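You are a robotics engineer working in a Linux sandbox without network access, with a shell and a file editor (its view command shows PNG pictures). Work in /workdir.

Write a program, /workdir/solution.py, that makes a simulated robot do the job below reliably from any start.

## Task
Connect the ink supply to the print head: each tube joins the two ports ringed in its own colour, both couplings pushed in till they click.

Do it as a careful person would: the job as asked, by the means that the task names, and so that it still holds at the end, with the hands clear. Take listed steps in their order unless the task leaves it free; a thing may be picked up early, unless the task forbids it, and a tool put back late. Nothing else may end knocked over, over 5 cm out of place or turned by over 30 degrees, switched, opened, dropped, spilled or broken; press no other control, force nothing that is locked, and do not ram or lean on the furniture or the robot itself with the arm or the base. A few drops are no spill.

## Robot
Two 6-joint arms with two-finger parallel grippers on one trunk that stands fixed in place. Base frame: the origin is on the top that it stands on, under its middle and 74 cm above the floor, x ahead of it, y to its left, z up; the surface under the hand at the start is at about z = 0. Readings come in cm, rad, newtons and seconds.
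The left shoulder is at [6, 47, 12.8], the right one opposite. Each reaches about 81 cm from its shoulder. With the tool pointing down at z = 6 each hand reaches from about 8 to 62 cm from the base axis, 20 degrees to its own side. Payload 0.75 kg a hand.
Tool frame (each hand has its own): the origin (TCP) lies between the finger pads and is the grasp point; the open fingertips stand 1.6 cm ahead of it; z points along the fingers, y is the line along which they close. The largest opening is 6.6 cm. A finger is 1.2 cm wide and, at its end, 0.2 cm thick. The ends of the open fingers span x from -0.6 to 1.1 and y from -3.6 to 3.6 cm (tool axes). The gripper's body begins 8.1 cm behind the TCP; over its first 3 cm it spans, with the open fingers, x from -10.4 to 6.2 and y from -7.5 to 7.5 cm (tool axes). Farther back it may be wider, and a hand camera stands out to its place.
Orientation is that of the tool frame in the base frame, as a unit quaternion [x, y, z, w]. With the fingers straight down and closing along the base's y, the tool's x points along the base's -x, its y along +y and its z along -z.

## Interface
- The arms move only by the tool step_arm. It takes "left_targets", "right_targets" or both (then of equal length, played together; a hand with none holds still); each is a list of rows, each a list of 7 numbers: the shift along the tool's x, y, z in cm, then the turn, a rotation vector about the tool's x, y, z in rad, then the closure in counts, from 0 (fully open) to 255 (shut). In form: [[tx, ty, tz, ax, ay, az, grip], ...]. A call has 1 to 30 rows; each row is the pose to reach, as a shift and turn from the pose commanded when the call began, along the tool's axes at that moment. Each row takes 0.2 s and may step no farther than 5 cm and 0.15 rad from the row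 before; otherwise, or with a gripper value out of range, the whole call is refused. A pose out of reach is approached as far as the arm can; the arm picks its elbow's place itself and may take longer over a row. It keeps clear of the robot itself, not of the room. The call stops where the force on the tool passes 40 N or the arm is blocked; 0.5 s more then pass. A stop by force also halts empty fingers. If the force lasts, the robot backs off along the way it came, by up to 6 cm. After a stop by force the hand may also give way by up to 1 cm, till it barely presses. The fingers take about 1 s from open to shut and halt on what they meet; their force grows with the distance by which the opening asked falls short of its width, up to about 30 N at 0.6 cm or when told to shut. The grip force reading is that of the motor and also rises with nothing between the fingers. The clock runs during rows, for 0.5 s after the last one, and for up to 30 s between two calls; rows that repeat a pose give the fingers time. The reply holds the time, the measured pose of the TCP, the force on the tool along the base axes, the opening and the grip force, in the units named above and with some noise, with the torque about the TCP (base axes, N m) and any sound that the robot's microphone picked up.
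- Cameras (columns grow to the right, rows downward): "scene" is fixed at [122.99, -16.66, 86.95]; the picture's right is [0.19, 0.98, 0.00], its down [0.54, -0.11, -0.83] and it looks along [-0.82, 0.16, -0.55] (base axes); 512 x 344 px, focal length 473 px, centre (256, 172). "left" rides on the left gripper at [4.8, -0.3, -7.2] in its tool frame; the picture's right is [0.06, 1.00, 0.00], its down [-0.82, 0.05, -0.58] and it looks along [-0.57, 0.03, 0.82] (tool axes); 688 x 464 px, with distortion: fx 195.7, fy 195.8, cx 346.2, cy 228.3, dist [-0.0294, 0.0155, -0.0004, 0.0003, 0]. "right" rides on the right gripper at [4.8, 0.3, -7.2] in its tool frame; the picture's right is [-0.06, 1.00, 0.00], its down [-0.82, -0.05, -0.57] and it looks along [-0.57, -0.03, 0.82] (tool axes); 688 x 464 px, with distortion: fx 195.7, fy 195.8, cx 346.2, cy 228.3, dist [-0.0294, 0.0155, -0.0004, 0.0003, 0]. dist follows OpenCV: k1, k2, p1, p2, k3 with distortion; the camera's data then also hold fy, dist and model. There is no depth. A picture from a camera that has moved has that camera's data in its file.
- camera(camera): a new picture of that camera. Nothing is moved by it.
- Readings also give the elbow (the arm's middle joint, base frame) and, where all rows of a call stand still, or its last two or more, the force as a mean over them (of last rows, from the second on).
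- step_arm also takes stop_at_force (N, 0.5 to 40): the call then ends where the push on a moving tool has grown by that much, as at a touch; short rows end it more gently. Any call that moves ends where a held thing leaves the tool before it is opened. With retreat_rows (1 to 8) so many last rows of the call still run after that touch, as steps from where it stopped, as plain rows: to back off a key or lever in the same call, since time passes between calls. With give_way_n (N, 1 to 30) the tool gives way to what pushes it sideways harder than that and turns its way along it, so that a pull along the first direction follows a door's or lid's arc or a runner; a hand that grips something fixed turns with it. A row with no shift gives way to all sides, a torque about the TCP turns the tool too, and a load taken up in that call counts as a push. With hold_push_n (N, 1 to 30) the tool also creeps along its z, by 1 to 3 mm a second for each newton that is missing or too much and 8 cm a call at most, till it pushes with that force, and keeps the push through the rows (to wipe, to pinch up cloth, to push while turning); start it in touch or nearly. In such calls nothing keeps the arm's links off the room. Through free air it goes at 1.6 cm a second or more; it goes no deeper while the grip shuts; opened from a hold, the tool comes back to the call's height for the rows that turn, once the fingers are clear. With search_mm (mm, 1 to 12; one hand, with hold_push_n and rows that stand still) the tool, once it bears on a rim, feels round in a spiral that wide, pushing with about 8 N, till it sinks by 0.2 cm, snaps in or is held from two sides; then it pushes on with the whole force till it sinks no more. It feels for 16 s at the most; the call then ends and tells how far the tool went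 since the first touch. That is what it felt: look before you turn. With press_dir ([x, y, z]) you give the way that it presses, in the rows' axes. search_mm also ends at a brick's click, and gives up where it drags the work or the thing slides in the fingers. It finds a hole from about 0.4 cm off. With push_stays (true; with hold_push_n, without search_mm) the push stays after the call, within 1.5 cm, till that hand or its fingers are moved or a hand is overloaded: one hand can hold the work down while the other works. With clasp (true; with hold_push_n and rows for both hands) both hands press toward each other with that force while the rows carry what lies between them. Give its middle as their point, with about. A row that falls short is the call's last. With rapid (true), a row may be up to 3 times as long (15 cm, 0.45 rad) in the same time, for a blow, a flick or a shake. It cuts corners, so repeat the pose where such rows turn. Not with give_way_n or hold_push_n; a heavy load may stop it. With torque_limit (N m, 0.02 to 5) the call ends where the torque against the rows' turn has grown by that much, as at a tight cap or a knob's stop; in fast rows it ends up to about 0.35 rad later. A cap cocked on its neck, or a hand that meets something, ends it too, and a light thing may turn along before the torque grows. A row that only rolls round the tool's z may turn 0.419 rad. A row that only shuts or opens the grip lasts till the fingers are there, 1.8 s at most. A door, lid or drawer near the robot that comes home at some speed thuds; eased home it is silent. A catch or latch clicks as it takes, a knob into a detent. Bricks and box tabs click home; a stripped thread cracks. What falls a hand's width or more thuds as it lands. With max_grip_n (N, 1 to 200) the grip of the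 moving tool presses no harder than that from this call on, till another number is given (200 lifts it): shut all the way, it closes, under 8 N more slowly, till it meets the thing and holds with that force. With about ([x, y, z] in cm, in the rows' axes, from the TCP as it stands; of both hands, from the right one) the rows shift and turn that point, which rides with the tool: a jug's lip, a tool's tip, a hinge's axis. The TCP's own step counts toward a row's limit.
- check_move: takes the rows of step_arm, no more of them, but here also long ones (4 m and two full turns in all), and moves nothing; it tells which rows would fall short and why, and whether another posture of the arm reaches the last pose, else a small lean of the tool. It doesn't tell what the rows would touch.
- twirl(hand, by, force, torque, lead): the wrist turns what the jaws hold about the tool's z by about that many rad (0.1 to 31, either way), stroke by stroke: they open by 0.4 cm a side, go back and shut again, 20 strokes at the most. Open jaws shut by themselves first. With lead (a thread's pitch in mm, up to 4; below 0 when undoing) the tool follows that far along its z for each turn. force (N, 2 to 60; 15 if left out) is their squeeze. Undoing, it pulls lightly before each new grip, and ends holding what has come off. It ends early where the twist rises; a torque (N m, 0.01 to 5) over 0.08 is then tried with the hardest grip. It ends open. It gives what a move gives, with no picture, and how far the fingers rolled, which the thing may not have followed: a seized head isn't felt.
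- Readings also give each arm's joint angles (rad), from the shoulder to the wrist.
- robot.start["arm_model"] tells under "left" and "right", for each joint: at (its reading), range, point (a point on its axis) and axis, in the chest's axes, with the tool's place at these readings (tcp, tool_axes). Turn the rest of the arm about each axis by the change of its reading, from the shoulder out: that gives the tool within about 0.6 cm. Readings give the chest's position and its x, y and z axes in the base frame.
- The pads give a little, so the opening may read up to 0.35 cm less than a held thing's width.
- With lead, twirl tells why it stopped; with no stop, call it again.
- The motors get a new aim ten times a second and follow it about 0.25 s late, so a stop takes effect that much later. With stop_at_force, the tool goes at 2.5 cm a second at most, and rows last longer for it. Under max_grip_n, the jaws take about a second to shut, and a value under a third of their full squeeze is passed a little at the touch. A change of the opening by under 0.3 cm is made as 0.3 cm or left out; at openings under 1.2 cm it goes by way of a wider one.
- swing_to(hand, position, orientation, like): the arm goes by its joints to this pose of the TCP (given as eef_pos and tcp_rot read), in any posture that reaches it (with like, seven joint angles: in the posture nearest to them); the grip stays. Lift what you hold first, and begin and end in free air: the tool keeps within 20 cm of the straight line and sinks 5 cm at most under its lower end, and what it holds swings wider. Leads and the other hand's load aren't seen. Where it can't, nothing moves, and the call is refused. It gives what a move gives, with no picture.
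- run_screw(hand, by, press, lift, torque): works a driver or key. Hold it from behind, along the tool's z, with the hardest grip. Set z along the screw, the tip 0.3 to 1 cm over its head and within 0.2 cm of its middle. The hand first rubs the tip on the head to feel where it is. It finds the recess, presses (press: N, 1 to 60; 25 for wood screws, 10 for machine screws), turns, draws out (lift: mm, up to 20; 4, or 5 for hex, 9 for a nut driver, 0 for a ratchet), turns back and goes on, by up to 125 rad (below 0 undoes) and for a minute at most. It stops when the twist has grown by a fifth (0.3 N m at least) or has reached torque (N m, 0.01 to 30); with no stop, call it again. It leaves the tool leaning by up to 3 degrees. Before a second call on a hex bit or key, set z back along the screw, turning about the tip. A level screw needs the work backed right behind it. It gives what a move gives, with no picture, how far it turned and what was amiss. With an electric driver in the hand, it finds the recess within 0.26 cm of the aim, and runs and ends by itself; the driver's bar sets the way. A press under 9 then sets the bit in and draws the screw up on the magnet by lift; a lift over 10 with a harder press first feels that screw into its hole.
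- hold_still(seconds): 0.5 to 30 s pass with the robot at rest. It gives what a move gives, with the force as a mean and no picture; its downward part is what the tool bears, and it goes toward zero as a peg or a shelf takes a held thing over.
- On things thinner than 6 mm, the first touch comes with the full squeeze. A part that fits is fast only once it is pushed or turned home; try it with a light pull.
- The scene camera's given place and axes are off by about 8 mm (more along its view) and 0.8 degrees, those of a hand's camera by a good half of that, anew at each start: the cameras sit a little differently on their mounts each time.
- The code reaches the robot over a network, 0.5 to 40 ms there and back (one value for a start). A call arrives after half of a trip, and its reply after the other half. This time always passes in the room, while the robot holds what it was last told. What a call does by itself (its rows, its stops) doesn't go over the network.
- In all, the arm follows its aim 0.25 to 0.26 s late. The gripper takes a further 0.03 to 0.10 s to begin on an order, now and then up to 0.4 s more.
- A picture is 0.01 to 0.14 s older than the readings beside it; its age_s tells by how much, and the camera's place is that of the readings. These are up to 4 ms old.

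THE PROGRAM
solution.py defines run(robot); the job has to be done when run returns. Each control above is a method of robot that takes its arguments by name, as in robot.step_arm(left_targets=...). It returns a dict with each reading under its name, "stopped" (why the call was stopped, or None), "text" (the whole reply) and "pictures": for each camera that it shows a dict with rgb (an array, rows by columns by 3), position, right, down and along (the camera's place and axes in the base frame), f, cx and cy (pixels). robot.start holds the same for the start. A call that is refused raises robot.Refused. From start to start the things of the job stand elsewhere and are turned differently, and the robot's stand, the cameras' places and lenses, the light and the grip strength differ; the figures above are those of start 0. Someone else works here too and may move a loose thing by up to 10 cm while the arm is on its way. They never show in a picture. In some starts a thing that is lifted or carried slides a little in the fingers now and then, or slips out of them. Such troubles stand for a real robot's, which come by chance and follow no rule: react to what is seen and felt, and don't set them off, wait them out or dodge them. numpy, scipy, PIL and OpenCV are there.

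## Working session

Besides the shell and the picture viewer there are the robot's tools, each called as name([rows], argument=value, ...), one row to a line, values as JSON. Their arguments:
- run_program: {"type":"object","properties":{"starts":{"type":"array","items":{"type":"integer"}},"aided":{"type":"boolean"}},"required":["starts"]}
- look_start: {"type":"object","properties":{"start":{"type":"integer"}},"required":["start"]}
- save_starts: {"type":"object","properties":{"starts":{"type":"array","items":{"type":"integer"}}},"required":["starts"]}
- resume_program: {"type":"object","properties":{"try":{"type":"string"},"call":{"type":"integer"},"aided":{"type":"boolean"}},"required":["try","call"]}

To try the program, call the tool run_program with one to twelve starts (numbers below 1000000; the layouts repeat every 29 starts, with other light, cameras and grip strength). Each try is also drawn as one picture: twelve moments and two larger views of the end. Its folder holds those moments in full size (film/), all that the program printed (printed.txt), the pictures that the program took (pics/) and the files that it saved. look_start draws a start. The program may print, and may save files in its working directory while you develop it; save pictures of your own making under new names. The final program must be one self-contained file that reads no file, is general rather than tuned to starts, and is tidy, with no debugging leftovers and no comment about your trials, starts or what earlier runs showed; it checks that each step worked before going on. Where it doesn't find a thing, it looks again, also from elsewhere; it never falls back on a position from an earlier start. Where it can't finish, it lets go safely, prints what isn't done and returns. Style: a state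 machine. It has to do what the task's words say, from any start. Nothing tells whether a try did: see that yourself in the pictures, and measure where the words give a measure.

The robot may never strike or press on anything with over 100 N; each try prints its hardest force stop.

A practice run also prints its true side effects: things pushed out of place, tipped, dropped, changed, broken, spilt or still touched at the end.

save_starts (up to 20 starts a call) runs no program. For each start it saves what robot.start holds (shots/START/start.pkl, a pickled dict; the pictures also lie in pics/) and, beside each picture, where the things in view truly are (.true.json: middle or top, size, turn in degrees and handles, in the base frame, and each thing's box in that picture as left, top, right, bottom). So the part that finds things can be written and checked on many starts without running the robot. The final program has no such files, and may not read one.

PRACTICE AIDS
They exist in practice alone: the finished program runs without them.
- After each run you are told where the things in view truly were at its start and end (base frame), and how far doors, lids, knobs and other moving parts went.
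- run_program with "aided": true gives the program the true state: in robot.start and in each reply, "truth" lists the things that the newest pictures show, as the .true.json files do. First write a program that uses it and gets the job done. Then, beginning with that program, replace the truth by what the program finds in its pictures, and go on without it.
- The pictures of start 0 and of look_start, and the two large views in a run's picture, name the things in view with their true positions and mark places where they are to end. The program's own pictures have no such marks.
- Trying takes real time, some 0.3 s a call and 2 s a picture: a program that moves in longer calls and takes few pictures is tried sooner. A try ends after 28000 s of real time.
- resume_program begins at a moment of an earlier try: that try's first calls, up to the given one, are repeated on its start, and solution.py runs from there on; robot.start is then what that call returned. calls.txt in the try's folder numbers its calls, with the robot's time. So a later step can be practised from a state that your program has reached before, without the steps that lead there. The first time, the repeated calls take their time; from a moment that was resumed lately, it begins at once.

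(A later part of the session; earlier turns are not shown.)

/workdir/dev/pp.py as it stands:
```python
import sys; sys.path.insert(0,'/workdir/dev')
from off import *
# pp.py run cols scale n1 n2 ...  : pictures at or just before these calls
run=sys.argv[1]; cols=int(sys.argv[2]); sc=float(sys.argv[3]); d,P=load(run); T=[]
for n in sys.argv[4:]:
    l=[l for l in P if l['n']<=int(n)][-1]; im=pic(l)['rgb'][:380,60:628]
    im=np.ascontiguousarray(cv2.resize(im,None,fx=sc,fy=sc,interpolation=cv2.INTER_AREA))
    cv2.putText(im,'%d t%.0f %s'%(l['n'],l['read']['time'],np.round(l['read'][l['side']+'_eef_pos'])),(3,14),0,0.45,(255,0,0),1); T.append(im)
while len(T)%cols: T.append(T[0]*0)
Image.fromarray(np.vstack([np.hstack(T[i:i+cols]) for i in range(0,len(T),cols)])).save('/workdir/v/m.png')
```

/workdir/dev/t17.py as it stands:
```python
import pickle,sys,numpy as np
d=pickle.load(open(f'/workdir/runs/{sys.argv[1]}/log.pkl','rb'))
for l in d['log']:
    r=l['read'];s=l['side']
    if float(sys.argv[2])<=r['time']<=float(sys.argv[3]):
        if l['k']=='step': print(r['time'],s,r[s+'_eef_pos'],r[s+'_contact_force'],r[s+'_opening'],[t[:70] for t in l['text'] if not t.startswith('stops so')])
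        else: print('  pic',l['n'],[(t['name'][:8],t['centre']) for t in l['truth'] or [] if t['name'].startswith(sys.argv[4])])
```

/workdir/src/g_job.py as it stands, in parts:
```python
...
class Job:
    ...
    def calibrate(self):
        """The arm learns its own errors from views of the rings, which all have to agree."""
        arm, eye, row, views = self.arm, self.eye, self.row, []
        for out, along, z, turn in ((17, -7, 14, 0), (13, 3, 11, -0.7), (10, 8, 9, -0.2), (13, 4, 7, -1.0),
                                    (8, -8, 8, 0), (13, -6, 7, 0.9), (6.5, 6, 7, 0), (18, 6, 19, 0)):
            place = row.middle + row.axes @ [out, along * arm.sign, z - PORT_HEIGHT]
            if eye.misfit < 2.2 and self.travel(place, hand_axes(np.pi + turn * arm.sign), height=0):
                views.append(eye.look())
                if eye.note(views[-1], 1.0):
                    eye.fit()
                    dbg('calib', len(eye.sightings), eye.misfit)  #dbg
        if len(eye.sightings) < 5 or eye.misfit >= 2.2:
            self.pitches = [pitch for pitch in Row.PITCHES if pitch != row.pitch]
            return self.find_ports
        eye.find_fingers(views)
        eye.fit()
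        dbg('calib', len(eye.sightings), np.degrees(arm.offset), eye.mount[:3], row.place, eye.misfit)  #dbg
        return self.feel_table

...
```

```bash
cd /workdir; sed -i 's/eye.misfit < 2.2/eye.misfit < 2/; s/eye.misfit >= 2.2/eye.misfit >= 2/' src/g_job.py; python3 dev/pp.py 023_start2029 3 0.75 60 154 171 198 202 556; python3 dev/t17.py 023_start2029 233 267 x | cut -c1-100 | head -12
```

```text
233.7 right [33.98, -24.49, 18.28] [-11.3, -6.6, -4.6] 6.55 []
  pic 171 []
235.6 right [40.02, -24.53, 18.65] [12.9, 8.0, 3.8] 6.55 []
  pic 173 []
240.3 right [29.9, -22.52, 7.75] [2.3, 2.4, 5.4] 6.55 []
  pic 175 []
241.8 right [30.06, -22.51, 2.23] [2.1, 3.1, 4.4] 2.77 []
244.1 right [30.37, -22.62, 1.5] [0.8, 1.9, 1.4] 2.73 ['stopped in row 9 (right hand): the force on 
245.2 right [30.36, -22.6, 1.51] [0.0, -0.1, -0.3] 1.25 []
246.0 right [30.37, -22.59, 1.51] [-0.5, -0.2, 0.1] 1.25 []
  pic 180 []
247.3 right [29.96, -19.56, 6.42] [-0.3, -0.7, -7.4] 1.25 []
```

View /workdir/v/m.png

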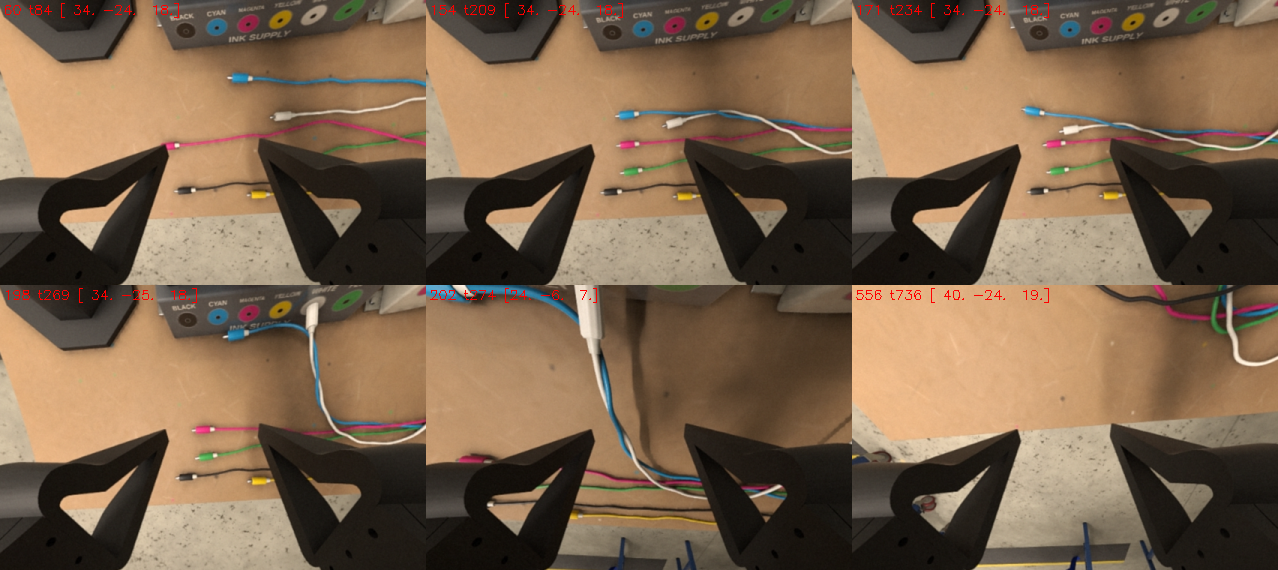

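```bash
cd /workdir && wc -l src/*.py && cat build.sh && cat src/a_head.py src/b_arm.py
```

```text
  116 src/a_head.py
  156 src/b_arm.py
   99 src/c_cam.py
  240 src/d_row.py
  175 src/e_map.py
  113 src/f_room.py
  700 src/g_job.py
 1599 total
#!/bin/bash
# build.sh dev [limit] | final
cd /workdir
if [ "$1" = final ]; then cat src/*.py | grep -v '#dbg$' > solution.py
else cat src/*.py $3 dev/hook.py | sed "s/^LIMIT=.*/LIMIT=${2:-1500}/" > solution.py; fi
python3 -m py_compile solution.py && wc -l solution.py
"""Connect the ink supply to the print head: six tubes, twelve push-fit couplings.

Each arm serves the row of ports on its own side.  It first calibrates itself on the
coloured rings, then finds, picks up, aims and pushes home one coupling at a time.
Lengths are in cm, angles in rad, forces in N, all in the base frame.
"""
import collections
import itertools

import cv2
import numpy as np
from scipy import ndimage

SIDES = {'left': 1, 'right': -1}
COLOURS = ('blue', 'pink', 'yellow', 'green', 'white', 'black')
UP = np.array([0.0, 0.0, 1.0])

# Sizes of the parts.  Places along a coupling count from the middle of its body.
PORT_HEIGHT = 4.0
RING_RADIUS = 1.445
BODY_RADIUS = 0.7
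BODY_HALF = 1.25
COLLAR_END = -2.05
STEM_END = 2.2
TUBE_RADIUS = 0.2
TUBE_LENGTH = 48.5
LATCHED_DEPTH = 0.92
LATCH_PLAY = 0.42

# The hand leans by this much toward the stem, so its camera looks straight down on it.
LEAN = np.radians(35)
OPEN = 6.6


# ---------------------------------------------------------------- geometry

def rotation(vector):
    return cv2.Rodrigues(np.asarray(vector, float))[0]


def rotation_vector(matrix):
    skew = np.array([matrix[2, 1] - matrix[1, 2], matrix[0, 2] - matrix[2, 0],
                     matrix[1, 0] - matrix[0, 1]]) / 2
    sine = np.linalg.norm(skew)
    return skew * np.arctan2(sine, (np.trace(matrix) - 1) / 2) / max(sine, 1e-12)


def quaternion_matrix(quaternion):
    vector = np.array(quaternion[:3], float)
    sine = max(np.linalg.norm(vector), 1e-12)
    return rotation(vector / sine * 2 * np.arctan2(sine, quaternion[3]))


def squared_up(matrix):
    u, _, vt = np.linalg.svd(matrix)
    return u @ vt


def level(heading):
    return np.array([np.cos(heading), np.sin(heading), 0.0])


def wrapped(angle):
    return (angle + np.pi) % (2 * np.pi) - np.pi


def hand_axes(heading, lean=LEAN, roll=0.0):
    """Tool axes with x toward the heading, the fingers leaning that way, rolled about it."""
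    ahead = level(heading)
    x = ahead * np.cos(lean) + UP * np.sin(lean)
    z = ahead * np.sin(lean) - UP * np.cos(lean)
    return rotation(ahead * roll) @ np.column_stack([x, np.cross(z, x), z])


class Chain:
    """Kinematics of one arm."""

    def __init__(self, model, chest):
        self.joints = [i for i, axis in enumerate(model['axis']) if any(axis)]
        self.rest = np.array(model['at'])[self.joints]
        self.points = np.array(model['point'])[self.joints] + chest
        axes = np.array(model['axis'])[self.joints]
        self.axes = axes / np.linalg.norm(axes, axis=1, keepdims=True)
        self.limits = np.array(model['range'])[self.joints]
        self.tcp = np.array(model['tcp']) + chest
        self.tool = squared_up(np.array(model['tool_axes']).T)

    def links(self, q):
        """The tool's place and axes, and each joint's point and axis."""
        turn, shift, points, axes = np.eye(3), np.zeros(3), [], []
        for point, axis, angle in zip(self.points, self.axes, q - self.rest):
            points.append(turn @ point + shift)
            axes.append(turn @ axis)
            turn = turn @ rotation(axis * angle)
            shift = points[-1] - turn @ point
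        return turn @ self.tcp + shift, turn @ self.tool, np.array(points), np.array(axes)

    def pose(self, q):
        return self.links(q)[:2]

    def jacobian(self, q, point):
        points, axes = self.links(q)[2:]
        return np.vstack([np.cross(axes, point - points).T, axes.T])

    def solve(self, place, tool, seed):
        """Joint angles near the seed that reach the pose, or None."""
        q = np.array(seed, float)
        for _ in range(25):
            at, turn, points, axes = self.links(q)
            error = np.r_[place - at, rotation_vector(tool @ turn.T)]
            if np.abs(error).max() < 1e-4:
                return q
            jacobian = np.vstack([np.cross(axes, at - points).T, axes.T])
            step = np.linalg.lstsq(jacobian, error, rcond=None)[0]
            q += step * min(1.0, 0.4 / np.abs(step).max())
        return None


# ---------------------------------------------------------------- one arm

class Arm:
    """An arm with soft, sticking joints whose readings are off by constant angles.

    q holds the joint readings, q + offset the true angles and aim the commanded ones.
    A joint that moves trails its aim by sag + direction * slack; both are learnt.
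    """

    STIFFNESS = np.array([50.0, 190.0, 160.0, 70.0, 55.0, 12.0])

    def __init__(self, robot, side):
        self.robot, self.side, self.sign = robot, side, SIDES[side]
        self.chain = Chain(robot.start['arm_model'][side], robot.start['chest position'])
        self.offset = np.zeros(6)
        self.floor = 0.0
        self.grip = 0
        self.clicked = False
        self.trail = np.array([[0, -4, 2, 0, 0, 0], [2.5, 12, 8.5, 4.5, 5.5, 3.5]]).T * 1e-3
        self.trail_cov = np.array([np.diag([4e-3, 0.3 * s]) ** 2 for s in self.trail[:, 1]])
        self.read(robot.start)
        self.aim = self.q.copy()

    def read(self, reply):
        self.reply = reply
        self.clicked |= 'snap' in reply['text']
        angles = np.array(self.reading('joint angles'))[self.chain.joints]
        solved = self.chain.solve(np.array(self.reading('eef_pos')),
                                  quaternion_matrix(self.reading('tcp_rot')), angles)
        self.q = angles if solved is None else solved

    def reading(self, name):
        return self.reply[f'{self.side}_{name}']

    def pose(self):
        return self.chain.pose(self.q + self.offset)

    def posture(self, place, tool, seed=None):
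        """Joint readings, within the limits, at which the tool truly has this pose."""
        if seed is None:
            seed = self.chain.rest.copy()
            wrist = place - 20 * tool[:, 2] - self.chain.points[0]
            rest_wrist = self.chain.points[4] - self.chain.points[0]
            seed[0] -= wrapped(np.arctan2(wrist[1], wrist[0])
                               - np.arctan2(rest_wrist[1], rest_wrist[0]))
            turn = self.chain.pose(seed)[1].T @ tool
            seed[5] += np.arctan2(turn[1, 0] - turn[0, 1], turn[0, 0] + turn[1, 1])
        q = self.chain.solve(np.asarray(place, float), tool, seed + self.offset)
        if q is None:
            return None
        q = q - self.offset
        q[5] = wrapped(q[5])
        margin = np.array([0.05, 0.05, 0.2, 0.05, 0.03, 0.05])
        low, high = self.chain.limits.T
        return q if np.all((q > low + margin) & (q < high - margin)) and q[4] > 0.15 else None

    def send(self, aims, **options):
        """Plays the aims as rows; returns why the arm was stopped, if it was."""
        rows = []
        for aim in aims:
            before = rows[-1] if rows else self.aim
            (p0, r0), (p1, r1) = self.chain.pose(before), self.chain.pose(aim)
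            count = int(max(np.linalg.norm(p1 - p0) / 4.4, np.abs(aim - before).max() / 0.2,
                            np.linalg.norm(rotation_vector(r0.T @ r1)) / 0.135)) + 1
            rows += [before + (aim - before) * (k + 1) / count for k in range(count)]
        for first in range(0, len(rows), 30):
            place, tool = self.chain.pose(self.aim)
            batch = rows[first:first + 30]
            targets = [[*map(float, tool.T @ (p - place)), *map(float, rotation_vector(tool.T @ r)),
                        self.grip] for p, r in map(self.chain.pose, batch)]
            self.read(self.robot.step_arm(**{f'{self.side}_targets': targets}, **options))
            reset = self.reply['stopped'] or 'now the measured one' in self.reply['text']
            self.aim = self.q.copy() if reset else batch[-1]
            trace(self)  #dbg
            if self.reply['stopped']:
                return self.reply['stopped']
        return None

    def lead(self, start, goal, otherwise):
        """By how much each aim has to lead for its joint to get from start to goal."""
        way = goal - start
        moving = self.trail[:, 0] + np.sign(way) * self.trail[:, 1]
        return np.where(np.abs(way) > 1.2e-3, moving, otherwise)

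    def learn(self, moved, last_way):
        for j in range(6):
            self.trail_cov[j, 0, 0] += (3e-4 + 4e-3 * np.abs(moved).max()) ** 2
            if abs(moved[j]) > 2.5e-3 and abs(last_way[j]) > 2.5e-3:
                row = np.array([1.0, np.sign(last_way[j])])
                spread = self.trail_cov[j] @ row
                gain = spread / (row @ spread + 1.5e-3 ** 2)
                surprise = self.aim[j] - self.q[j] - row @ self.trail[j]
                self.trail[j] += gain * np.clip(surprise, -0.01, 0.01)
                self.trail_cov[j] -= np.outer(gain, spread)

    def follow(self, postures, free=True, **options):
        """Goes through the postures and comes to rest in the last one, in spite of friction."""
        start, goal = self.q.copy(), postures[-1]
        before = postures[-2] if len(postures) > 1 else start
        lead = self.lead(before, goal, self.aim - start if len(postures) == 1 else self.trail[:, 0])
        ease = goal + (before - goal) * min(0.25, 0.015 / max(np.abs(goal - before).max(), 1e-9))
        aims = [q + self.trail[:, 0] for q in postures[:-2]] + [before + lead, ease + lead, goal + lead]
        stopped = self.send(aims, **options)
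        if free and not stopped:
            self.learn(self.q - start, goal - before)
        return stopped

    def route(self, poses):
        """Postures that take the TCP on straight lines through the poses, or None."""
        postures = [self.q]
        for place, tool in poses:
            start = postures[-1]
            goal = self.posture(place, tool)
            if goal is None:
                return None
            origin, turn = self.chain.pose(start + self.offset)
            count = int(max(np.linalg.norm(place - origin) / 4.0, np.abs(goal - start).max() / 0.11,
                            np.linalg.norm(rotation_vector(turn.T @ tool)) / 0.11)) + 1
            for k in range(1, count):
                between = start + (goal - start) * k / count
                q = self.posture(origin + (place - origin) * k / count,
                                 self.chain.pose(between + self.offset)[1], between)
                if q is not None:
                    postures.append(q)
            postures.append(goal)
        return postures[1:]

    def go(self, *poses, **options):
        """Moves through the poses (place, tool axes); tells whether it got to the end."""
        postures = self.route([(np.asarray(p, float), r) for p, r in poses])
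        return postures is not None and not self.follow(postures, **options)

    def want_opening(self, opening):
        """The fingers go to this opening along with the next move."""
        self.grip = float(np.interp(opening, [0, 2.24, 3.8, OPEN], [255, 170, 110, 0]))

    def set_opening(self, opening):
        self.want_opening(opening)
        self.send([self.aim])

    def ease_off(self):
        """The aim at which the arm stays where it is without pressing."""
        return self.q + self.trail[:, 0]

    def pressing(self, q, point, force, heading=None):
        """The aim at which the arm, standing at q, bears on the point with this force.

        It also overcomes the joints' friction along the heading, or else along the force.
        """
        heading = force if heading is None else heading
        jacobian = self.chain.jacobian(q + self.offset, point)
        way = np.linalg.solve(jacobian, np.r_[heading / np.linalg.norm(heading), 0, 0, 0])
        return (q + self.trail[:, 0] + self.trail[:, 1] * np.clip(way / 0.004, -1, 1)
                + jacobian[:3].T @ force / 100 / self.STIFFNESS)
```

```bash
cd /workdir && cat src/c_cam.py src/d_row.py
```

```text
# ---------------------------------------------------------------- pictures

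class View:
    """A picture with the place and axes of the camera that took it."""

    def __init__(self, picture, place=None, axes=None, image=None):
        self.picture = picture
        self.image = picture['rgb'].astype(np.float32) if image is None else image
        self.place = np.array(picture['position'], float) if place is None else place
        self.axes = axes if axes is not None else squared_up(
            np.column_stack([picture['right'], picture['down'], picture['along']]))
        self.focal = np.array([picture['f'], picture.get('fy', picture['f'])])
        self.centre = np.array([picture['cx'], picture['cy']])
        self.dist = np.array(picture.get('dist', np.zeros(5)), float)

    def at(self, place, axes):
        return View(self.picture, place, axes, self.image)

    def nudged(self, step):
        return self.at(self.place + step[:3], rotation(step[3:]) @ self.axes)

    def _bend(self, x, y):
        k1, k2, p1, p2, k3 = self.dist
        r2 = np.minimum(x * x + y * y, 6.0)
        gain = 1 + r2 * (k1 + r2 * (k2 + r2 * k3))
        return np.stack([x * gain + 2 * p1 * x * y + p2 * (r2 + 2 * x * x),
                         y * gain + p1 * (r2 + 2 * y * y) + 2 * p2 * x * y], -1)

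    def pixels(self, points):
        local = (points - self.place) @ self.axes
        depth = np.maximum(local[..., 2], 1e-3)
        return self._bend(local[..., 0] / depth, local[..., 1] / depth) * self.focal + self.centre

    def rays(self, pixels):
        goal = (np.asarray(pixels, float) - self.centre) / self.focal
        flat = goal.copy()
        for _ in range(10):
            flat += 0.8 * (goal - self._bend(flat[..., 0], flat[..., 1]))
        return np.concatenate([flat, np.ones_like(flat[..., :1])], -1) @ self.axes.T

    def on_plane(self, pixels, point, normal):
        rays = self.rays(pixels)
        return self.place + rays * ((point - self.place) @ normal / (rays @ normal))[..., None]

    def inside(self, pixels, border=3):
        return np.all((pixels > border) & (pixels < np.array(self.image.shape[1::-1]) - border), -1)


def sample(image, pixels):
    grid = np.asarray(pixels, np.float32).reshape(-1, pixels.shape[-2], 2)
    values = cv2.remap(image, grid, None, cv2.INTER_LINEAR, borderMode=cv2.BORDER_REPLICATE)
    return values.reshape(pixels.shape[:-1] + image.shape[2:])


def gauss_newton(residuals, guess, prior, spread, rounds=6, soft=3.0):
    """Robust least squares with a Gaussian prior; also gives the data's information matrix."""
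    guess = np.array(guess, float)
    for _ in range(rounds):
        error = residuals(guess)
        steps = np.diag(1e-4 * spread)
        slopes = np.column_stack([(residuals(guess + s) - error) / s.sum() for s in steps])
        weighted = slopes.T / (1 + (error / soft) ** 2)
        information = weighted @ slopes
        guess -= np.linalg.solve(information + np.diag(spread ** -2.0),
                                 weighted @ error + (guess - prior) / spread ** 2)
    return guess, information


def table_colour(view):
    """The commonest colour of the table in the view."""
    x, y = np.meshgrid(np.arange(18, 46, 0.7), np.arange(-45, 45, 0.7))
    pixels = view.pixels(np.stack([x, y, 0 * x], -1))
    colours = sample(view.image, pixels)[view.inside(pixels)]
    r, g, b = colours.T
    tan = (r > 1.05 * g) & (g > 1.08 * b) & (b > 0.35 * r) & (r > 70)
    return np.median(colours[tan], 0) if tan.sum() > 20 else np.array([190.0, 150.0, 112.0])


def past(value, low, high):
    return np.clip((value - low) / (high - low), 0, 1)


def hue_scores(rgb, table):
    """For each tube colour, how surely each pixel has it (0 to 1), judged against the table."""
    r, g, b = np.moveaxis(np.log((rgb + 12) / (table + 12)), -1, 0)
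    red, blue = r - g, b - g
    headroom = np.minimum(np.log(267 / (table[..., 2] + 12)), 0.7).clip(0.2)
    grey = past(red, 0.14, 0.02) * past(red, -0.48, -0.34) * past(blue, 0.58, 0.44)
    return {
        'blue': past(red, -0.36, -0.62) * past(blue, 0.14, 0.28),
        'pink': past(red, 0.20, 0.48) * past(blue, 0.20, 0.42),
        'yellow': np.maximum(past(blue, -0.26, -0.56) * past(red, -0.42, -0.26) * past(red, 0.22, 0.08),
                             past(red + blue, -0.26, -0.42) * past(blue, -0.06, -0.14) * past(r, -0.05, 0.02)),
        'green': past(red, -0.26, -0.52) * past(blue, 0.16, 0.02),
        'white': grey * past(b / headroom, 0.35, 0.75) * past(r, -0.12, -0.02),
        'black': grey * past(blue, -0.08, 0.04) * past((r + g) / 2, -0.32, -0.66),
    }


# ---------------------------------------------------------------- the ports

class Row:
    """Six ports in a line on an upright face; out is the face's normal."""

    PITCHES = (3.8, 4.5)

    def __init__(self, place, pitch, colours):
        self.pitch, self.colours = pitch, colours
        self.half_length = 2.5 * pitch + 3.2
        self.put(place)

    def put(self, place):
        self.place = np.array(place, float)
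        self.middle = np.array([place[0], place[1], PORT_HEIGHT])
        self.axes = rotation(UP * place[2])
        self.out, self.along = self.axes.T[:2]
        self.ports = self.middle + np.outer(np.arange(6) - 2.5, self.along) * self.pitch

    def port(self, colour):
        return self.ports[self.colours.index(colour)]

    def local(self, points):
        return (points - self.middle) @ self.axes

    def hides(self, points, eye):
        """Whether the box covers these points of the table, or hides them from the eye."""
        points, eye = self.local(points), self.local(eye)
        share = eye[0] / np.maximum(eye[0] - points[..., 0], 1e-6)
        crossing = eye[1] + share * (points[..., 1] - eye[1])
        beside = np.minimum(np.abs(crossing), np.abs(points[..., 1])) > self.half_length + 0.5
        return (points[..., 0] < 0) & ~beside

    def circle(self, count):
        angles = np.linspace(0, 2 * np.pi, count, endpoint=False)
        return np.outer(np.cos(angles), self.along) + np.outer(np.sin(angles), UP)


def coloured_discs(view):
    """Round coloured patches that could be rings: (colour, pixel, place, apparent scale)."""
    discs = []
    scores = hue_scores(cv2.GaussianBlur(view.image, (0, 0), 0.6), table_colour(view))
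    for colour in COLOURS[:4]:
        mask = (scores[colour] > 0.35).astype(np.uint8)
        for contour in cv2.findContours(mask, cv2.RETR_EXTERNAL, cv2.CHAIN_APPROX_NONE)[0]:
            if cv2.contourArea(contour) < 60:
                continue
            pixel, sizes, _ = cv2.fitEllipse(contour)
            if abs(cv2.contourArea(contour) / (np.pi * sizes[0] * sizes[1] / 4) - 1) > 0.08:
                continue
            place = view.on_plane(np.array(pixel), UP * PORT_HEIGHT, UP)
            rim = view.on_plane(contour[:, 0].astype(float), place, level(0))
            extent = np.ptp(rim, axis=0)[1:] / (2 * RING_RADIUS)
            if np.all(np.abs(np.log(extent + 1e-6)) < 0.42):
                discs.append((colour, np.array(pixel), place, extent[0]))
    return discs


def ring_look(view, row, place):
    """How ring-like the face looks about this place, and how light it is there."""
    radii = np.linspace(0, 1.2 * RING_RADIUS, 13)
    pixels = view.pixels(place + radii[:, None, None] * row.circle(16))
    if not view.inside(pixels).all():
        return 0.0, 0.0
    light = np.log(sample(view.image, pixels).mean(-1) + 12)
    return light.mean(1).std() / (light.std(1).mean() + 0.03), light[5:9].mean()


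def find_row(view, sign, pitches=Row.PITCHES):
    """The row of ports on this side with its order of colours, or None."""
    discs, spread = coloured_discs(view), np.array([4.0, 4.0, 0.8] + [0.07] * 3)
    best = None
    for group in itertools.product(*([d for d in discs if d[0] == c] for c in COLOURS[:4])):
        colours, pixels, places, scales = map(np.array, zip(*sorted(group, key=lambda d: d[2][1])))
        gaps = np.diff(places[:, 1]) * 2 / (scales[1:] + scales[:-1])
        for pitch in pitches:
            slots = np.r_[0, np.cumsum(np.round(gaps / pitch))].astype(int)
            if len(set(slots)) < 4 or slots.max() > 5 or sign * places[:, 1].mean() < 0:
                continue
            ports = places.mean(0) + np.outer((slots - slots.mean()) * pitch, level(np.pi / 2))
            step, _ = gauss_newton(lambda s: (view.nudged(s).pixels(ports) - pixels).ravel() / 0.5,
                                   np.zeros(6), 0, spread, soft=20)
            error = np.abs(view.nudged(step).pixels(ports) - pixels).max()
            cost = (error + np.sum((step / spread) ** 2)
                    + (np.log(gaps.sum() / (pitch * slots.max())) / 0.035) ** 2)
            if error < 2 and (best is None or cost < best[0]):
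                best = cost, view.nudged(step), ports[0], pitch, dict(zip(slots, map(str, colours)))
    if best is None:
        return None
    _, seen, first, pitch, known = best
    choices = []
    for start in range(max(known) - 5, 1):
        row = Row([first[0], first[1] + (start + 2.5) * pitch, 0], pitch,
                  [known.get(start + i) for i in range(6)])
        plain = [i for i in range(6) if row.colours[i] is None]
        looks = [ring_look(seen, row, row.ports[i]) for i in plain]
        if looks[0][1] < looks[1][1]:
            plain.reverse()
        row.colours[plain[0]], row.colours[plain[1]] = 'white', 'black'
        choices.append((min(look[0] for look in looks), row))
    likeness, row = max(choices, key=lambda choice: choice[0])
    dbg('row', [round(float(c[0]), 2) for c in choices], best[0], row.pitch, row.colours)  #dbg
    return row if likeness > 0.7 else None


def ring_edges(view, row, reach):
    """Points of the rings' rims, with the pixels where they are seen and the normals there."""
    circle = row.circle(32)

    def ring(scale, shift=0):
        return row.ports[:, None] + scale * RING_RADIUS * np.roll(circle, shift, 0)

    pixels = view.pixels(ring(1))
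    tangent = view.pixels(ring(1, -1)) - view.pixels(ring(1, 1))
    normal = tangent[..., ::-1] * [1, -1] / (np.linalg.norm(tangent, axis=-1, keepdims=True) + 1e-9)
    normal *= np.sign(((pixels - view.pixels(row.ports)[:, None]) * normal).sum(-1))[..., None]
    steps = np.arange(-reach, reach + 0.01, 0.25)
    profile = sample(view.image, pixels[:, :, None] + steps[:, None] * normal[:, :, None])
    inner, outer = (np.median(sample(view.image, view.pixels(ring(s))), 1) for s in (0.65, 1.25))
    contrast = np.linalg.norm(inner - outer, axis=-1) + 1e-6
    share = np.einsum('rpsc,rc->rps', profile - outer[:, None, None],
                      (inner - outer) / contrast[:, None] ** 2)
    good = ((np.abs(share[..., :4].mean(-1) - 1) < 0.3) & (np.abs(share[..., -4:].mean(-1)) < 0.3)
            & view.inside(pixels, reach + 1) & (contrast[:, None] > 40)
            & np.isin(row.colours, COLOURS[:4])[:, None])
    after = np.argmax(share < 0.5, -1).clip(1)[..., None]
    high, low = (np.take_along_axis(share, k, -1)[..., 0] for k in (after - 1, after))
    shift = steps[after[..., 0] - 1] + 0.25 * (high - 0.5) / np.maximum(high - low, 1e-3)
    return ring(1)[good], (pixels + shift[..., None] * normal)[good], normal[good]


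def sight_row(view, row, doubt):
    """The view set right by the rings in it and that fit's information matrix, or None."""
    spread = doubt * np.array([1.0] * 3 + [0.05] * 3)
    step = np.zeros(6)
    if doubt > 0.5:
        expected = dict(zip(row.colours, view.pixels(row.ports)))
        found = {}
        for colour, pixel, _, _ in coloured_discs(view):
            if np.linalg.norm(pixel - expected[colour]) < np.linalg.norm(
                    found.get(colour, expected[colour] + 45) - expected[colour]):
                found[colour] = pixel
        if len(found) < 2:
            return None
        ports, pixels = np.array([row.port(c) for c in found]), np.array(list(found.values()))
        step, _ = gauss_newton(lambda s: (view.nudged(s).pixels(ports) - pixels).ravel() / 1.5,
                               step, 0, spread, soft=10)
    for reach in (5, 3.5, 2.5):
        points, pixels, normals = ring_edges(view.nudged(step), row, reach)
        if len(points) < 24:
            return None

        def misfit(s):
            return ((view.nudged(s).pixels(points) - pixels) * normals).sum(-1) / 0.4

        step, information = gauss_newton(misfit, step, 0, spread, rounds=3)
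    if np.median(np.abs(misfit(step))) > 1.2:
        return None
    return view.nudged(step), information


# ---------------------------------------------------------------- hand and eye

class Eye:
    """An arm's camera.  It fits the joints' offsets, its own mount and its row's place."""

    FINGER_CORNERS = np.array([[0.85, -3.3, 1.58], [0.85, 3.3, 1.58]])

    def __init__(self, arm):
        self.arm, self.row, self.misfit = arm, None, 0.0
        self.mount = np.zeros(6)
        self.sightings, self.corners, self.fingers = [], None, None

    def look(self):
        picture = self.arm.robot.camera(camera=self.arm.side)['pictures'][self.arm.side]
        return self.corrected(View(picture), self.arm.q, self.arm.offset, self.mount)

    def corrected(self, raw, q, offset, mount):
        place, tool = self.arm.chain.pose(q)
        true_place, true_tool = self.arm.chain.pose(q + offset)
        return raw.at(true_place + true_tool @ (tool.T @ (raw.place - place) + mount[:3]),
                      true_tool @ rotation(mount[3:]) @ tool.T @ raw.axes)

    def note(self, view, doubt):
        """Keeps what the rings tell of this view, the newest; gives it as they set it right."""
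        sighting = sight_row(view, self.row, doubt)
        if sighting is None:
            return None
        seen, information = sighting
        play = np.diag([0.08] * 3 + [0.003] * 3) ** 2
        weight = information @ np.linalg.inv(np.eye(6) + play @ information)
        values, vectors = np.linalg.eigh((weight + weight.T) / 2)
        into_row = np.kron(np.eye(2), self.row.axes)
        self.sightings.append((View(view.picture, image=view.image[:1]), self.arm.q.copy(),
                               self.row.axes.T @ (seen.place - self.row.middle),
                               self.row.axes.T @ seen.axes,
                               (vectors * np.sqrt(values.clip(0))).T @ into_row))
        return seen

    def find_fingers(self, views):
        """The open fingers are what stays dark in every view; notes their front corners."""
        light = np.array([view.image.mean(-1) / table_colour(view).mean() for view in views])
        brightest = cv2.GaussianBlur(light.max(0), (0, 0), 1.0)
        self.fingers = ndimage.binary_dilation(brightest < 0.62, iterations=3)
        usual = np.sort(light, 0)[len(views) // 2:].mean(0)
        place, tool = self.arm.pose()
        corners = []
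        for expected, inward in zip(views[-1].pixels(place + self.FINGER_CORNERS @ tool.T), (1, -1)):
            grid = expected + np.stack(np.meshgrid(*[np.arange(-36, 36, 0.25)] * 2), -1)
            patch = sample(usual, grid)
            dark = patch < (np.percentile(patch, 3) + np.percentile(patch, 85)) / 2
            labels = ndimage.label(dark)[0]
            finger = grid[labels == np.bincount(labels[dark]).argmax()]
            reach = finger @ [0.6 * inward, -0.8]
            corners.append(finger[reach > reach.max() - 0.3].mean(0))
        self.corners = np.array(corners)

    def fit(self):
        def misfit(values):
            row = Row(values[12:], self.row.pitch, self.row.colours)
            errors = []
            for raw, q, place, axes, weight in self.sightings:
                view = self.corrected(raw, q, values[:6], values[6:12])
                errors.append(weight @ np.r_[row.axes.T @ (view.place - row.middle) - place,
                                             rotation_vector(row.axes.T @ view.axes @ axes.T)])
            if self.corners is not None:
                tcp, tool = self.arm.chain.pose(q + values[:6])
                errors.append((view.pixels(tcp + self.FINGER_CORNERS @ tool.T)
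                               - self.corners).ravel() / 0.6)
            return np.concatenate(errors)

        guess = np.r_[self.arm.offset, self.mount, self.row.place]
        spread = np.r_[[0.025] * 3, [0.06] * 3, [0.4] * 3, [0.007] * 3, 5, 5, 0.05]
        values, _ = gauss_newton(misfit, guess, np.r_[np.zeros(12), guess[12:14], 0], spread,
                                 rounds=4, soft=4)
        self.arm.offset, self.mount = values[:6], values[6:12]
        self.row.put(values[12:])
        self.misfit = misfit(values).std()
```

```bash
cd /workdir && cat src/e_map.py src/f_room.py
```

```text
# ---------------------------------------------------------------- the couplings

def patch(along, across, step=0.15):
    """Points that fill a rectangle, and its mirror image, in a coupling's own axes."""
    a, b = np.meshgrid(np.arange(along[0], along[1] + 1e-6, step),
                       np.arange(across[0], across[1] + 1e-6, step))
    points = np.column_stack([a.ravel(), b.ravel()])
    return np.vstack([points, points * [1, -1]])


def laid(points, poses):
    """The points, given in a coupling's axes, for each pose (x, y, heading)."""
    x, y, heading = (v[..., None] for v in np.moveaxis(np.asarray(poses, float), -1, 0))
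    a, b = points.T
    return np.stack([x + a * np.cos(heading) - b * np.sin(heading),
                     y + a * np.sin(heading) + b * np.cos(heading)], -1)


class Plan:
    """What a view shows of a level plane, as seen from straight above."""

    STEP = 0.125
    BODY = patch((-1.15, 1.15), (0.1, 0.55))
    FLANKS = patch((-1.2, 1.2), (0.85, 1.3))
    ENDS = np.vstack([patch((1.4, 2.0), (0.35, 0.65)), patch((-2.3, -1.7), (0.6, 0.75))])
    AHEAD = patch((2.4, 3.6), (0.1, 0.4), 0.3)
    COLLAR = patch((-1.9, -1.45), (0.05, 0.2))
    TUBE = patch((-3.8, -2.3), (0.05, 0.2))
    BETWEEN_FINGERS = patch((-1.5, 0.9), (0.85, 1.6))
    BEYOND_SHADOW = np.vstack([patch((-1.5, 2.0), (1.6, 2.0), 0.2), patch((2.2, 3.0), (0.6, 2.0), 0.2)])
    LINE = patch((-1.2, 1.2), (0.06, 0.06), 0.3)
    VERGES = patch((-1.2, 1.2), (0.5, 0.8), 0.3)

    def __init__(self, view, fingers, room, height=BODY_RADIUS):
        reach = min(1.25 * (view.place[2] - height) + 2, 32)
        self.view, self.height = view, height
        self.origin = view.place[:2] - reach
        steps = np.arange(0, 2 * reach, self.STEP)
        x, y = np.meshgrid(self.origin[0] + steps, self.origin[1] + steps)
        points = np.stack([x, y, np.full_like(x, height)], -1)
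        pixels = view.pixels(points)
        self.seen = view.inside(pixels) & (np.linalg.norm(points - view.place, axis=-1)
                                           < 1.6 * (view.place[2] - height) + 1)
        self.seen[[0, -1]] = self.seen[:, [0, -1]] = False
        if fingers is not None:
            self.seen &= sample(fingers.astype(np.float32), pixels) < 0.5
        self.seen &= ~room.hides(points, view.place)
        self.rgb = sample(cv2.GaussianBlur(view.image, (0, 0), 0.5), pixels)
        r, g, b = np.moveaxis(np.log((self.rgb + 12) / (table_colour(view) + 12)), -1, 0)
        tan = self.seen & (np.abs(b - g) < 0.11) & (np.abs(r - g + 0.02) < 0.16) & (g > -0.8)
        self.bare = cv2.erode(tan.astype(np.uint8), np.ones((3, 3), np.uint8)).astype(np.float32)
        weight = cv2.blur(self.bare, (33, 33))[..., None]
        table = (cv2.blur(self.rgb * self.bare[..., None], (33, 33))
                 + 0.01 * table_colour(view)) / (weight + 0.01)
        # The floor is white and the robot black, too: keep to the table and to slim things.
        self.top = np.zeros(self.seen.shape, np.uint8)
        tan_points = cv2.findNonZero(cv2.erode(self.bare, self.disc(0.4)))
        if tan_points is not None:
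            cv2.fillConvexPoly(self.top, cv2.convexHull(tan_points), 1)
        self.top = cv2.dilate(self.top, self.disc(0.4))
        self.scores = {colour: (score * self.seen * self.top).astype(np.float32)
                       for colour, score in hue_scores(self.rgb, table).items()}
        black = cv2.morphologyEx(self.scores['black'], cv2.MORPH_CLOSE, self.disc(0.3))
        wide = cv2.morphologyEx(black, cv2.MORPH_OPEN, self.disc(1.4))
        self.scores['black'] = black * (1 - cv2.dilate(wide, self.disc(0.8)))

    def disc(self, radius):
        return cv2.getStructuringElement(cv2.MORPH_ELLIPSE, (2 * int(radius / self.STEP) + 1,) * 2)

    def read(self, layer, points):
        return sample(np.asarray(layer, np.float32), (points - self.origin) / self.STEP)

    def likeness(self, colour, poses):
        """How much a coupling of this colour each pose looks like; a clear one gets about 1.5."""
        def mean(layer, points):
            return self.read(self.scores[layer], laid(points, poses)).mean(-1)

        collar = mean('white', self.COLLAR)
        if colour == 'black':
            collar -= past(collar, 0.3, 0.0)
        return (mean(colour, self.BODY) - 0.9 * mean(colour, self.FLANKS)
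                - 0.4 * mean(colour, self.ENDS) - 0.3 * mean(colour, self.AHEAD)
                + 0.4 * collar + 0.3 * mean(colour, self.TUBE))

    def couplings(self, colour):
        """The couplings of this colour in full view, as (likeness, pose), the likeliest first."""
        fill = cv2.GaussianBlur(self.scores[colour], (0, 0), 0.45 / self.STEP)
        core = (fill > 0.55) & (fill - cv2.GaussianBlur(fill, (0, 0), 1.3 / self.STEP) > 0.2)
        labels, count = ndimage.label(core)
        found = []
        for label in range(1, count + 1):
            spot = self.origin + np.argwhere(labels == label).mean(0)[::-1] * self.STEP
            headings = np.arange(0, 2 * np.pi, np.pi / 12)
            poses = np.array([[*(spot + slide * level(h)[:2]), h]
                              for h in headings for slide in (-0.3, 0, 0.4, 0.8)])
            for size in (1, 1, 0.5, 0.25, 0.12):
                best = poses[np.argmax(self.likeness(colour, poses))]
                poses = best + size * np.array(list(itertools.product(
                    (-0.2, 0, 0.2), (-0.2, 0, 0.2), (-0.1, -0.05, 0, 0.05, 0.1))))
            likeness = float(self.likeness(colour, best[None])[0])
            whole = self.read(self.seen, laid(np.vstack([self.BODY, self.COLLAR]), best)).mean()
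            if likeness > 0.75 and whole > 0.97:
                found.append((likeness, best))
        found.sort(key=lambda item: -item[0])
        return [item for i, item in enumerate(found)
                if all(np.linalg.norm(item[1][:2] - pose[:2]) > 4 for _, pose in found[:i])]

    def stretches(self, colour):
        """Poses along the middle of the tube of this colour."""
        line = cv2.GaussianBlur(self.scores[colour], (0, 0), 0.2 / self.STEP)
        crest = (line > 0.4) & ((line >= ndimage.maximum_filter1d(line, 5, 0))
                                | (line >= ndimage.maximum_filter1d(line, 5, 1)))
        spots = self.origin + np.argwhere(crest)[::3, ::-1][:1500] * self.STEP
        if not len(spots):
            return np.zeros((0, 3))
        poses = np.array([[[*spot, h] for h in np.arange(0, np.pi, np.pi / 20)] for spot in spots])
        fit = (self.read(self.scores[colour], laid(self.LINE, poses)).mean(-1)
               - 2 * self.read(self.scores[colour], laid(self.VERGES, poses)).mean(-1))
        return poses[np.arange(len(spots)), fit.argmax(1)][fit.max(1) > 0.6]

    def cover(self, colour, zone, pose):
        return float(self.read(self.scores[colour], laid(zone, pose)).mean())

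    def crowding(self, colour, pose):
        """How much else lies where the fingers shut on this coupling, its shadow apart."""
        covers = {other: self.cover(other, self.BETWEEN_FINGERS, pose) for other in COLOURS}
        covers['black'] = min(covers['black'], 3 * self.cover('black', self.BEYOND_SHADOW, pose))
        return sum(covers.values()) - covers[colour]

    def clutter(self, colour, points):
        """How much of other tubes lies at the points, and which of them show the table top."""
        others = np.max([score for c, score in self.scores.items() if c != colour], 0)
        return self.read(others, points), self.read(self.seen * self.top, points) > 0.9


def stand_off(view, fingers, row, colour):
    """How far short of home the coupling of this colour stands in its port; None if it isn't seen."""
    outs, shifts = np.arange(1.6, 3.9, 0.025), np.arange(-0.3, 1.0, 0.025)
    sides = np.array([0.5, 0.58] if colour == 'white' else [0.05, 0.15, 0.25, 0.5, 0.58])
    sides = np.r_[sides, -sides]
    pixels = view.pixels(row.port(colour) + np.outer(sides, row.along)[:, None] + np.outer(outs, row.out))
    rgb = sample(view.image, pixels)
    body = rgb[:, outs < 2.3]
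    if (sample(fingers.astype(np.float32), pixels).max() > 0
            or hue_scores(body, table_colour(view))[colour].mean() < 0.25):
        return None
    # The body ends where its own colour does; its shoulders show a little farther out.
    unlike = np.linalg.norm(rgb - np.median(body, 1, keepdims=True), axis=-1)
    steps = ndimage.gaussian_filter1d(unlike, 4, axis=1, order=1)
    score = np.mean([np.interp(shifts + 2.58 + 0.12 * (abs(side) > 0.4), outs, step)
                     for side, step in zip(sides, steps)], 0)
    dbg('seat', colour, shifts[score.argmax()], score.max())  #dbg
    return shifts[score.argmax()] if score.max() > 4 and shifts[score.argmax()] > -0.17 else None


def front_edge(view, middle, ahead):
    """How far a held coupling sits ahead of where its middle is thought to be, or None."""
    table = table_colour(view)
    steps = np.arange(-3.6, 3.6, 0.025)
    shifts = np.arange(-1.0, 1.0, 0.025)
    score = 0
    for sides, end, sign, weight in (((0.38, 0.46, 0.54), BODY_HALF, 1, 1.0), ((0.05, 0.1), STEM_END, 1, 0.6),
                                     ((0.48, 0.55), -BODY_HALF, -1, 0.5)):
        sides = np.r_[sides, -np.array(sides)]
        rise = np.sqrt(BODY_RADIUS ** 2 - sides ** 2) * (end != STEM_END)
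        lines = middle + np.outer(sides, np.cross(UP, ahead)) + np.outer(rise, UP)
        rgb = sample(view.image, view.pixels(lines[:, None] + np.outer(steps, ahead)))
        r, g, b = np.moveaxis(np.log((rgb + 6) / (table + 6)), -1, 0)
        bare = (past(np.hypot(r - g, b - g), 0.3, 0.08) * past(g, -1.7, -1.2)).mean(0)
        step = ndimage.gaussian_filter1d(bare, 5, order=1) * 12.5
        score = score + weight * sign * np.interp(shifts + end, steps, step)
    dbg('edge', shifts[score.argmax()], score.max())  #dbg
    return shifts[score.argmax()] if score.max() > 0.6 else None


# ---------------------------------------------------------------- keeping clear

def mirrored(points):
    points = np.array(points, float)
    return np.vstack([points, points * [1, -1, 1]])


def finger_ends(opening):
    return mirrored([[-0.6, opening / 2 + 0.1, 1.6], [0.85, opening / 2 + 0.1, 1.6]])


def hand_hull(opening):
    """Points on the outside of the fingers and of the gripper's body, in the tool frame."""
    fingers = [[side * (0.7 + 1.9 * t), opening / 2 + 0.25 + 2.5 * t, 1.6 - 6.3 * t]
               for side in (-1, 1) for t in np.linspace(0, 1, 5)]
    rail = [[x, y, z] for x in (-2.5, 2.5) for y in (0, 2.5, 5, 7.5) for z in (-8, -10.3)]
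    mounts = [[6.2, 1.2, -8.1], [6.2, 1.2, -9.6], [-7, 2.5, -12], [-11.4, 0, -10.3],
              [-11.4, 2.5, -10.3], [-12.6, 2.5, -12.8], [-9, 2.5, -14.6]]
    wrist = [[x, 4, z] for x in (-4, 4) for z in (-16, -23)]
    return mirrored(fingers), mirrored(rail + mounts + wrist)


class Room:
    """The boxes, the arms' feet and the couplings that are home."""

    FOOT_RADIUS = 12.0
    BOX_HEIGHT, TALL_HEIGHT, SET_BACK = 7.6, 20.0, 0.8

    def __init__(self, arms):
        self.feet = [arm.chain.points[0, :2] for arm in arms]
        self.rows = {}
        self.home = set()

    def hides(self, points, eye):
        hidden = np.zeros(points.shape[:-1], bool)
        for row in self.rows.values():
            hidden |= row.hides(points, eye)
        for foot in self.feet:
            hidden |= np.linalg.norm(points[..., :2] - foot, axis=-1) < self.FOOT_RADIUS + 0.5
        return hidden

    def under_tubes(self, poses, side):
        """Which poses lie where connected tubes hang in the air, in front of their ports."""
        row, sign = self.rows[side], SIDES[side]
        outermost = max((sign * row.port(colour)[1] for s, colour in self.home if s == side), default=-np.inf)
        return (poses[..., 0] < row.middle[0] + 12.5) & (sign * poses[..., 1] < outermost + 3.5)

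    def gap(self, points, side, feet=True):
        """Distance of the nearest point from anything hard but the table."""
        gaps = []
        for owner, row in self.rows.items():
            out, along, _ = row.local(points).T
            doubt = 0.0 if owner == side else 1.2
            beyond = np.abs(along + 1.5 * SIDES[owner]) - row.half_length - 1.5
            for depth, top in ((0, self.BOX_HEIGHT), (self.SET_BACK, self.TALL_HEIGHT)):
                apart = np.column_stack([out + depth, beyond, points[:, 2] - top])
                gaps.append(np.linalg.norm(apart.clip(0), axis=1) + apart.max(1).clip(max=0) - doubt)
            for colour in (colour for s, colour in self.home if s == owner):
                nearest = row.port(colour) + np.outer(out.clip(0, 4.0), row.out)
                gaps.append(np.linalg.norm(points - nearest, axis=1) - BODY_RADIUS - doubt)
        for foot in self.feet * feet:
            radius = np.where(points[:, 2] < 4, self.FOOT_RADIUS, 8.0)
            gaps.append(np.linalg.norm(points[:, :2] - foot, axis=1) - radius)
        return float(np.min(gaps, initial=50))

    def clearance(self, arm, q, opening):
        place, tool, joints, _ = arm.chain.links(q + arm.offset)
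        fingers, body = (place + points @ tool.T for points in hand_hull(opening))
        forearm = joints[2] + np.outer(np.linspace(0, 1, 6), joints[4] - joints[2])
        return min(self.gap(np.vstack([fingers, body]), arm.side),
                   self.gap(forearm, arm.side, feet=False) - 3.5, body[:, 2].min() - 0.5,
                   arm.sign * body[:, 1].min() + 32 if arm.sign > 0 else 32 - body[:, 1].max())


class Grasp:
    """A way to come down on a thing whose middle lies at this pose (x, y, heading).

    A 'deep' grasp takes a coupling with the fingertips on the table, a 'shallow' one with
    the fingertips above any tube beside it; a 'tube' grasp takes a tube, whose coupling
    lies by lead ahead of it.
    """

    HOVER = 6.0
    OPENINGS = {'deep': 2.8, 'shallow': 2.3, 'tube': 1.7}

    def __init__(self, pose, kind='deep', lean=LEAN, roll=0.0, flipped=False, lead=0.0):
        self.pose, self.style = np.array(pose, float), (kind, lean, roll, flipped, lead)
        self.kind, self.opening, self.lead = kind, self.OPENINGS[kind], lead
        self.coupling = self.pose + lead * level(pose[2])
        heading = pose[2] + np.pi * flipped
        self.tool = hand_axes(heading, lean, roll)
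        self.up = rotation(level(heading) * roll) @ UP
        place = np.r_[pose[:2], TUBE_RADIUS if kind == 'tube' else BODY_RADIUS] - self.tool @ [0.17, 0, 1.3]
        spare = (place + finger_ends(self.opening) @ self.tool.T)[:, 2].min()
        self.place = place - self.up * (min(spare, 0) if kind == 'shallow' else spare) / self.up[2]

    def above(self, height):
        return self.place + height * self.up, self.tool

    def moved(self, pose):
        return Grasp(pose, *self.style)

    def clearance(self, arm, room):
        """The least gap on the way down; negative where it is out of reach."""
        gaps = []
        for height, opening in ((0, self.opening), (3, self.opening), (self.HOVER, OPEN)):
            q = arm.posture(*self.above(height))
            gaps.append(-1.0 if q is None else room.clearance(arm, q, opening))
            if gaps[-1] < 0:
                break
        return min(gaps)
```

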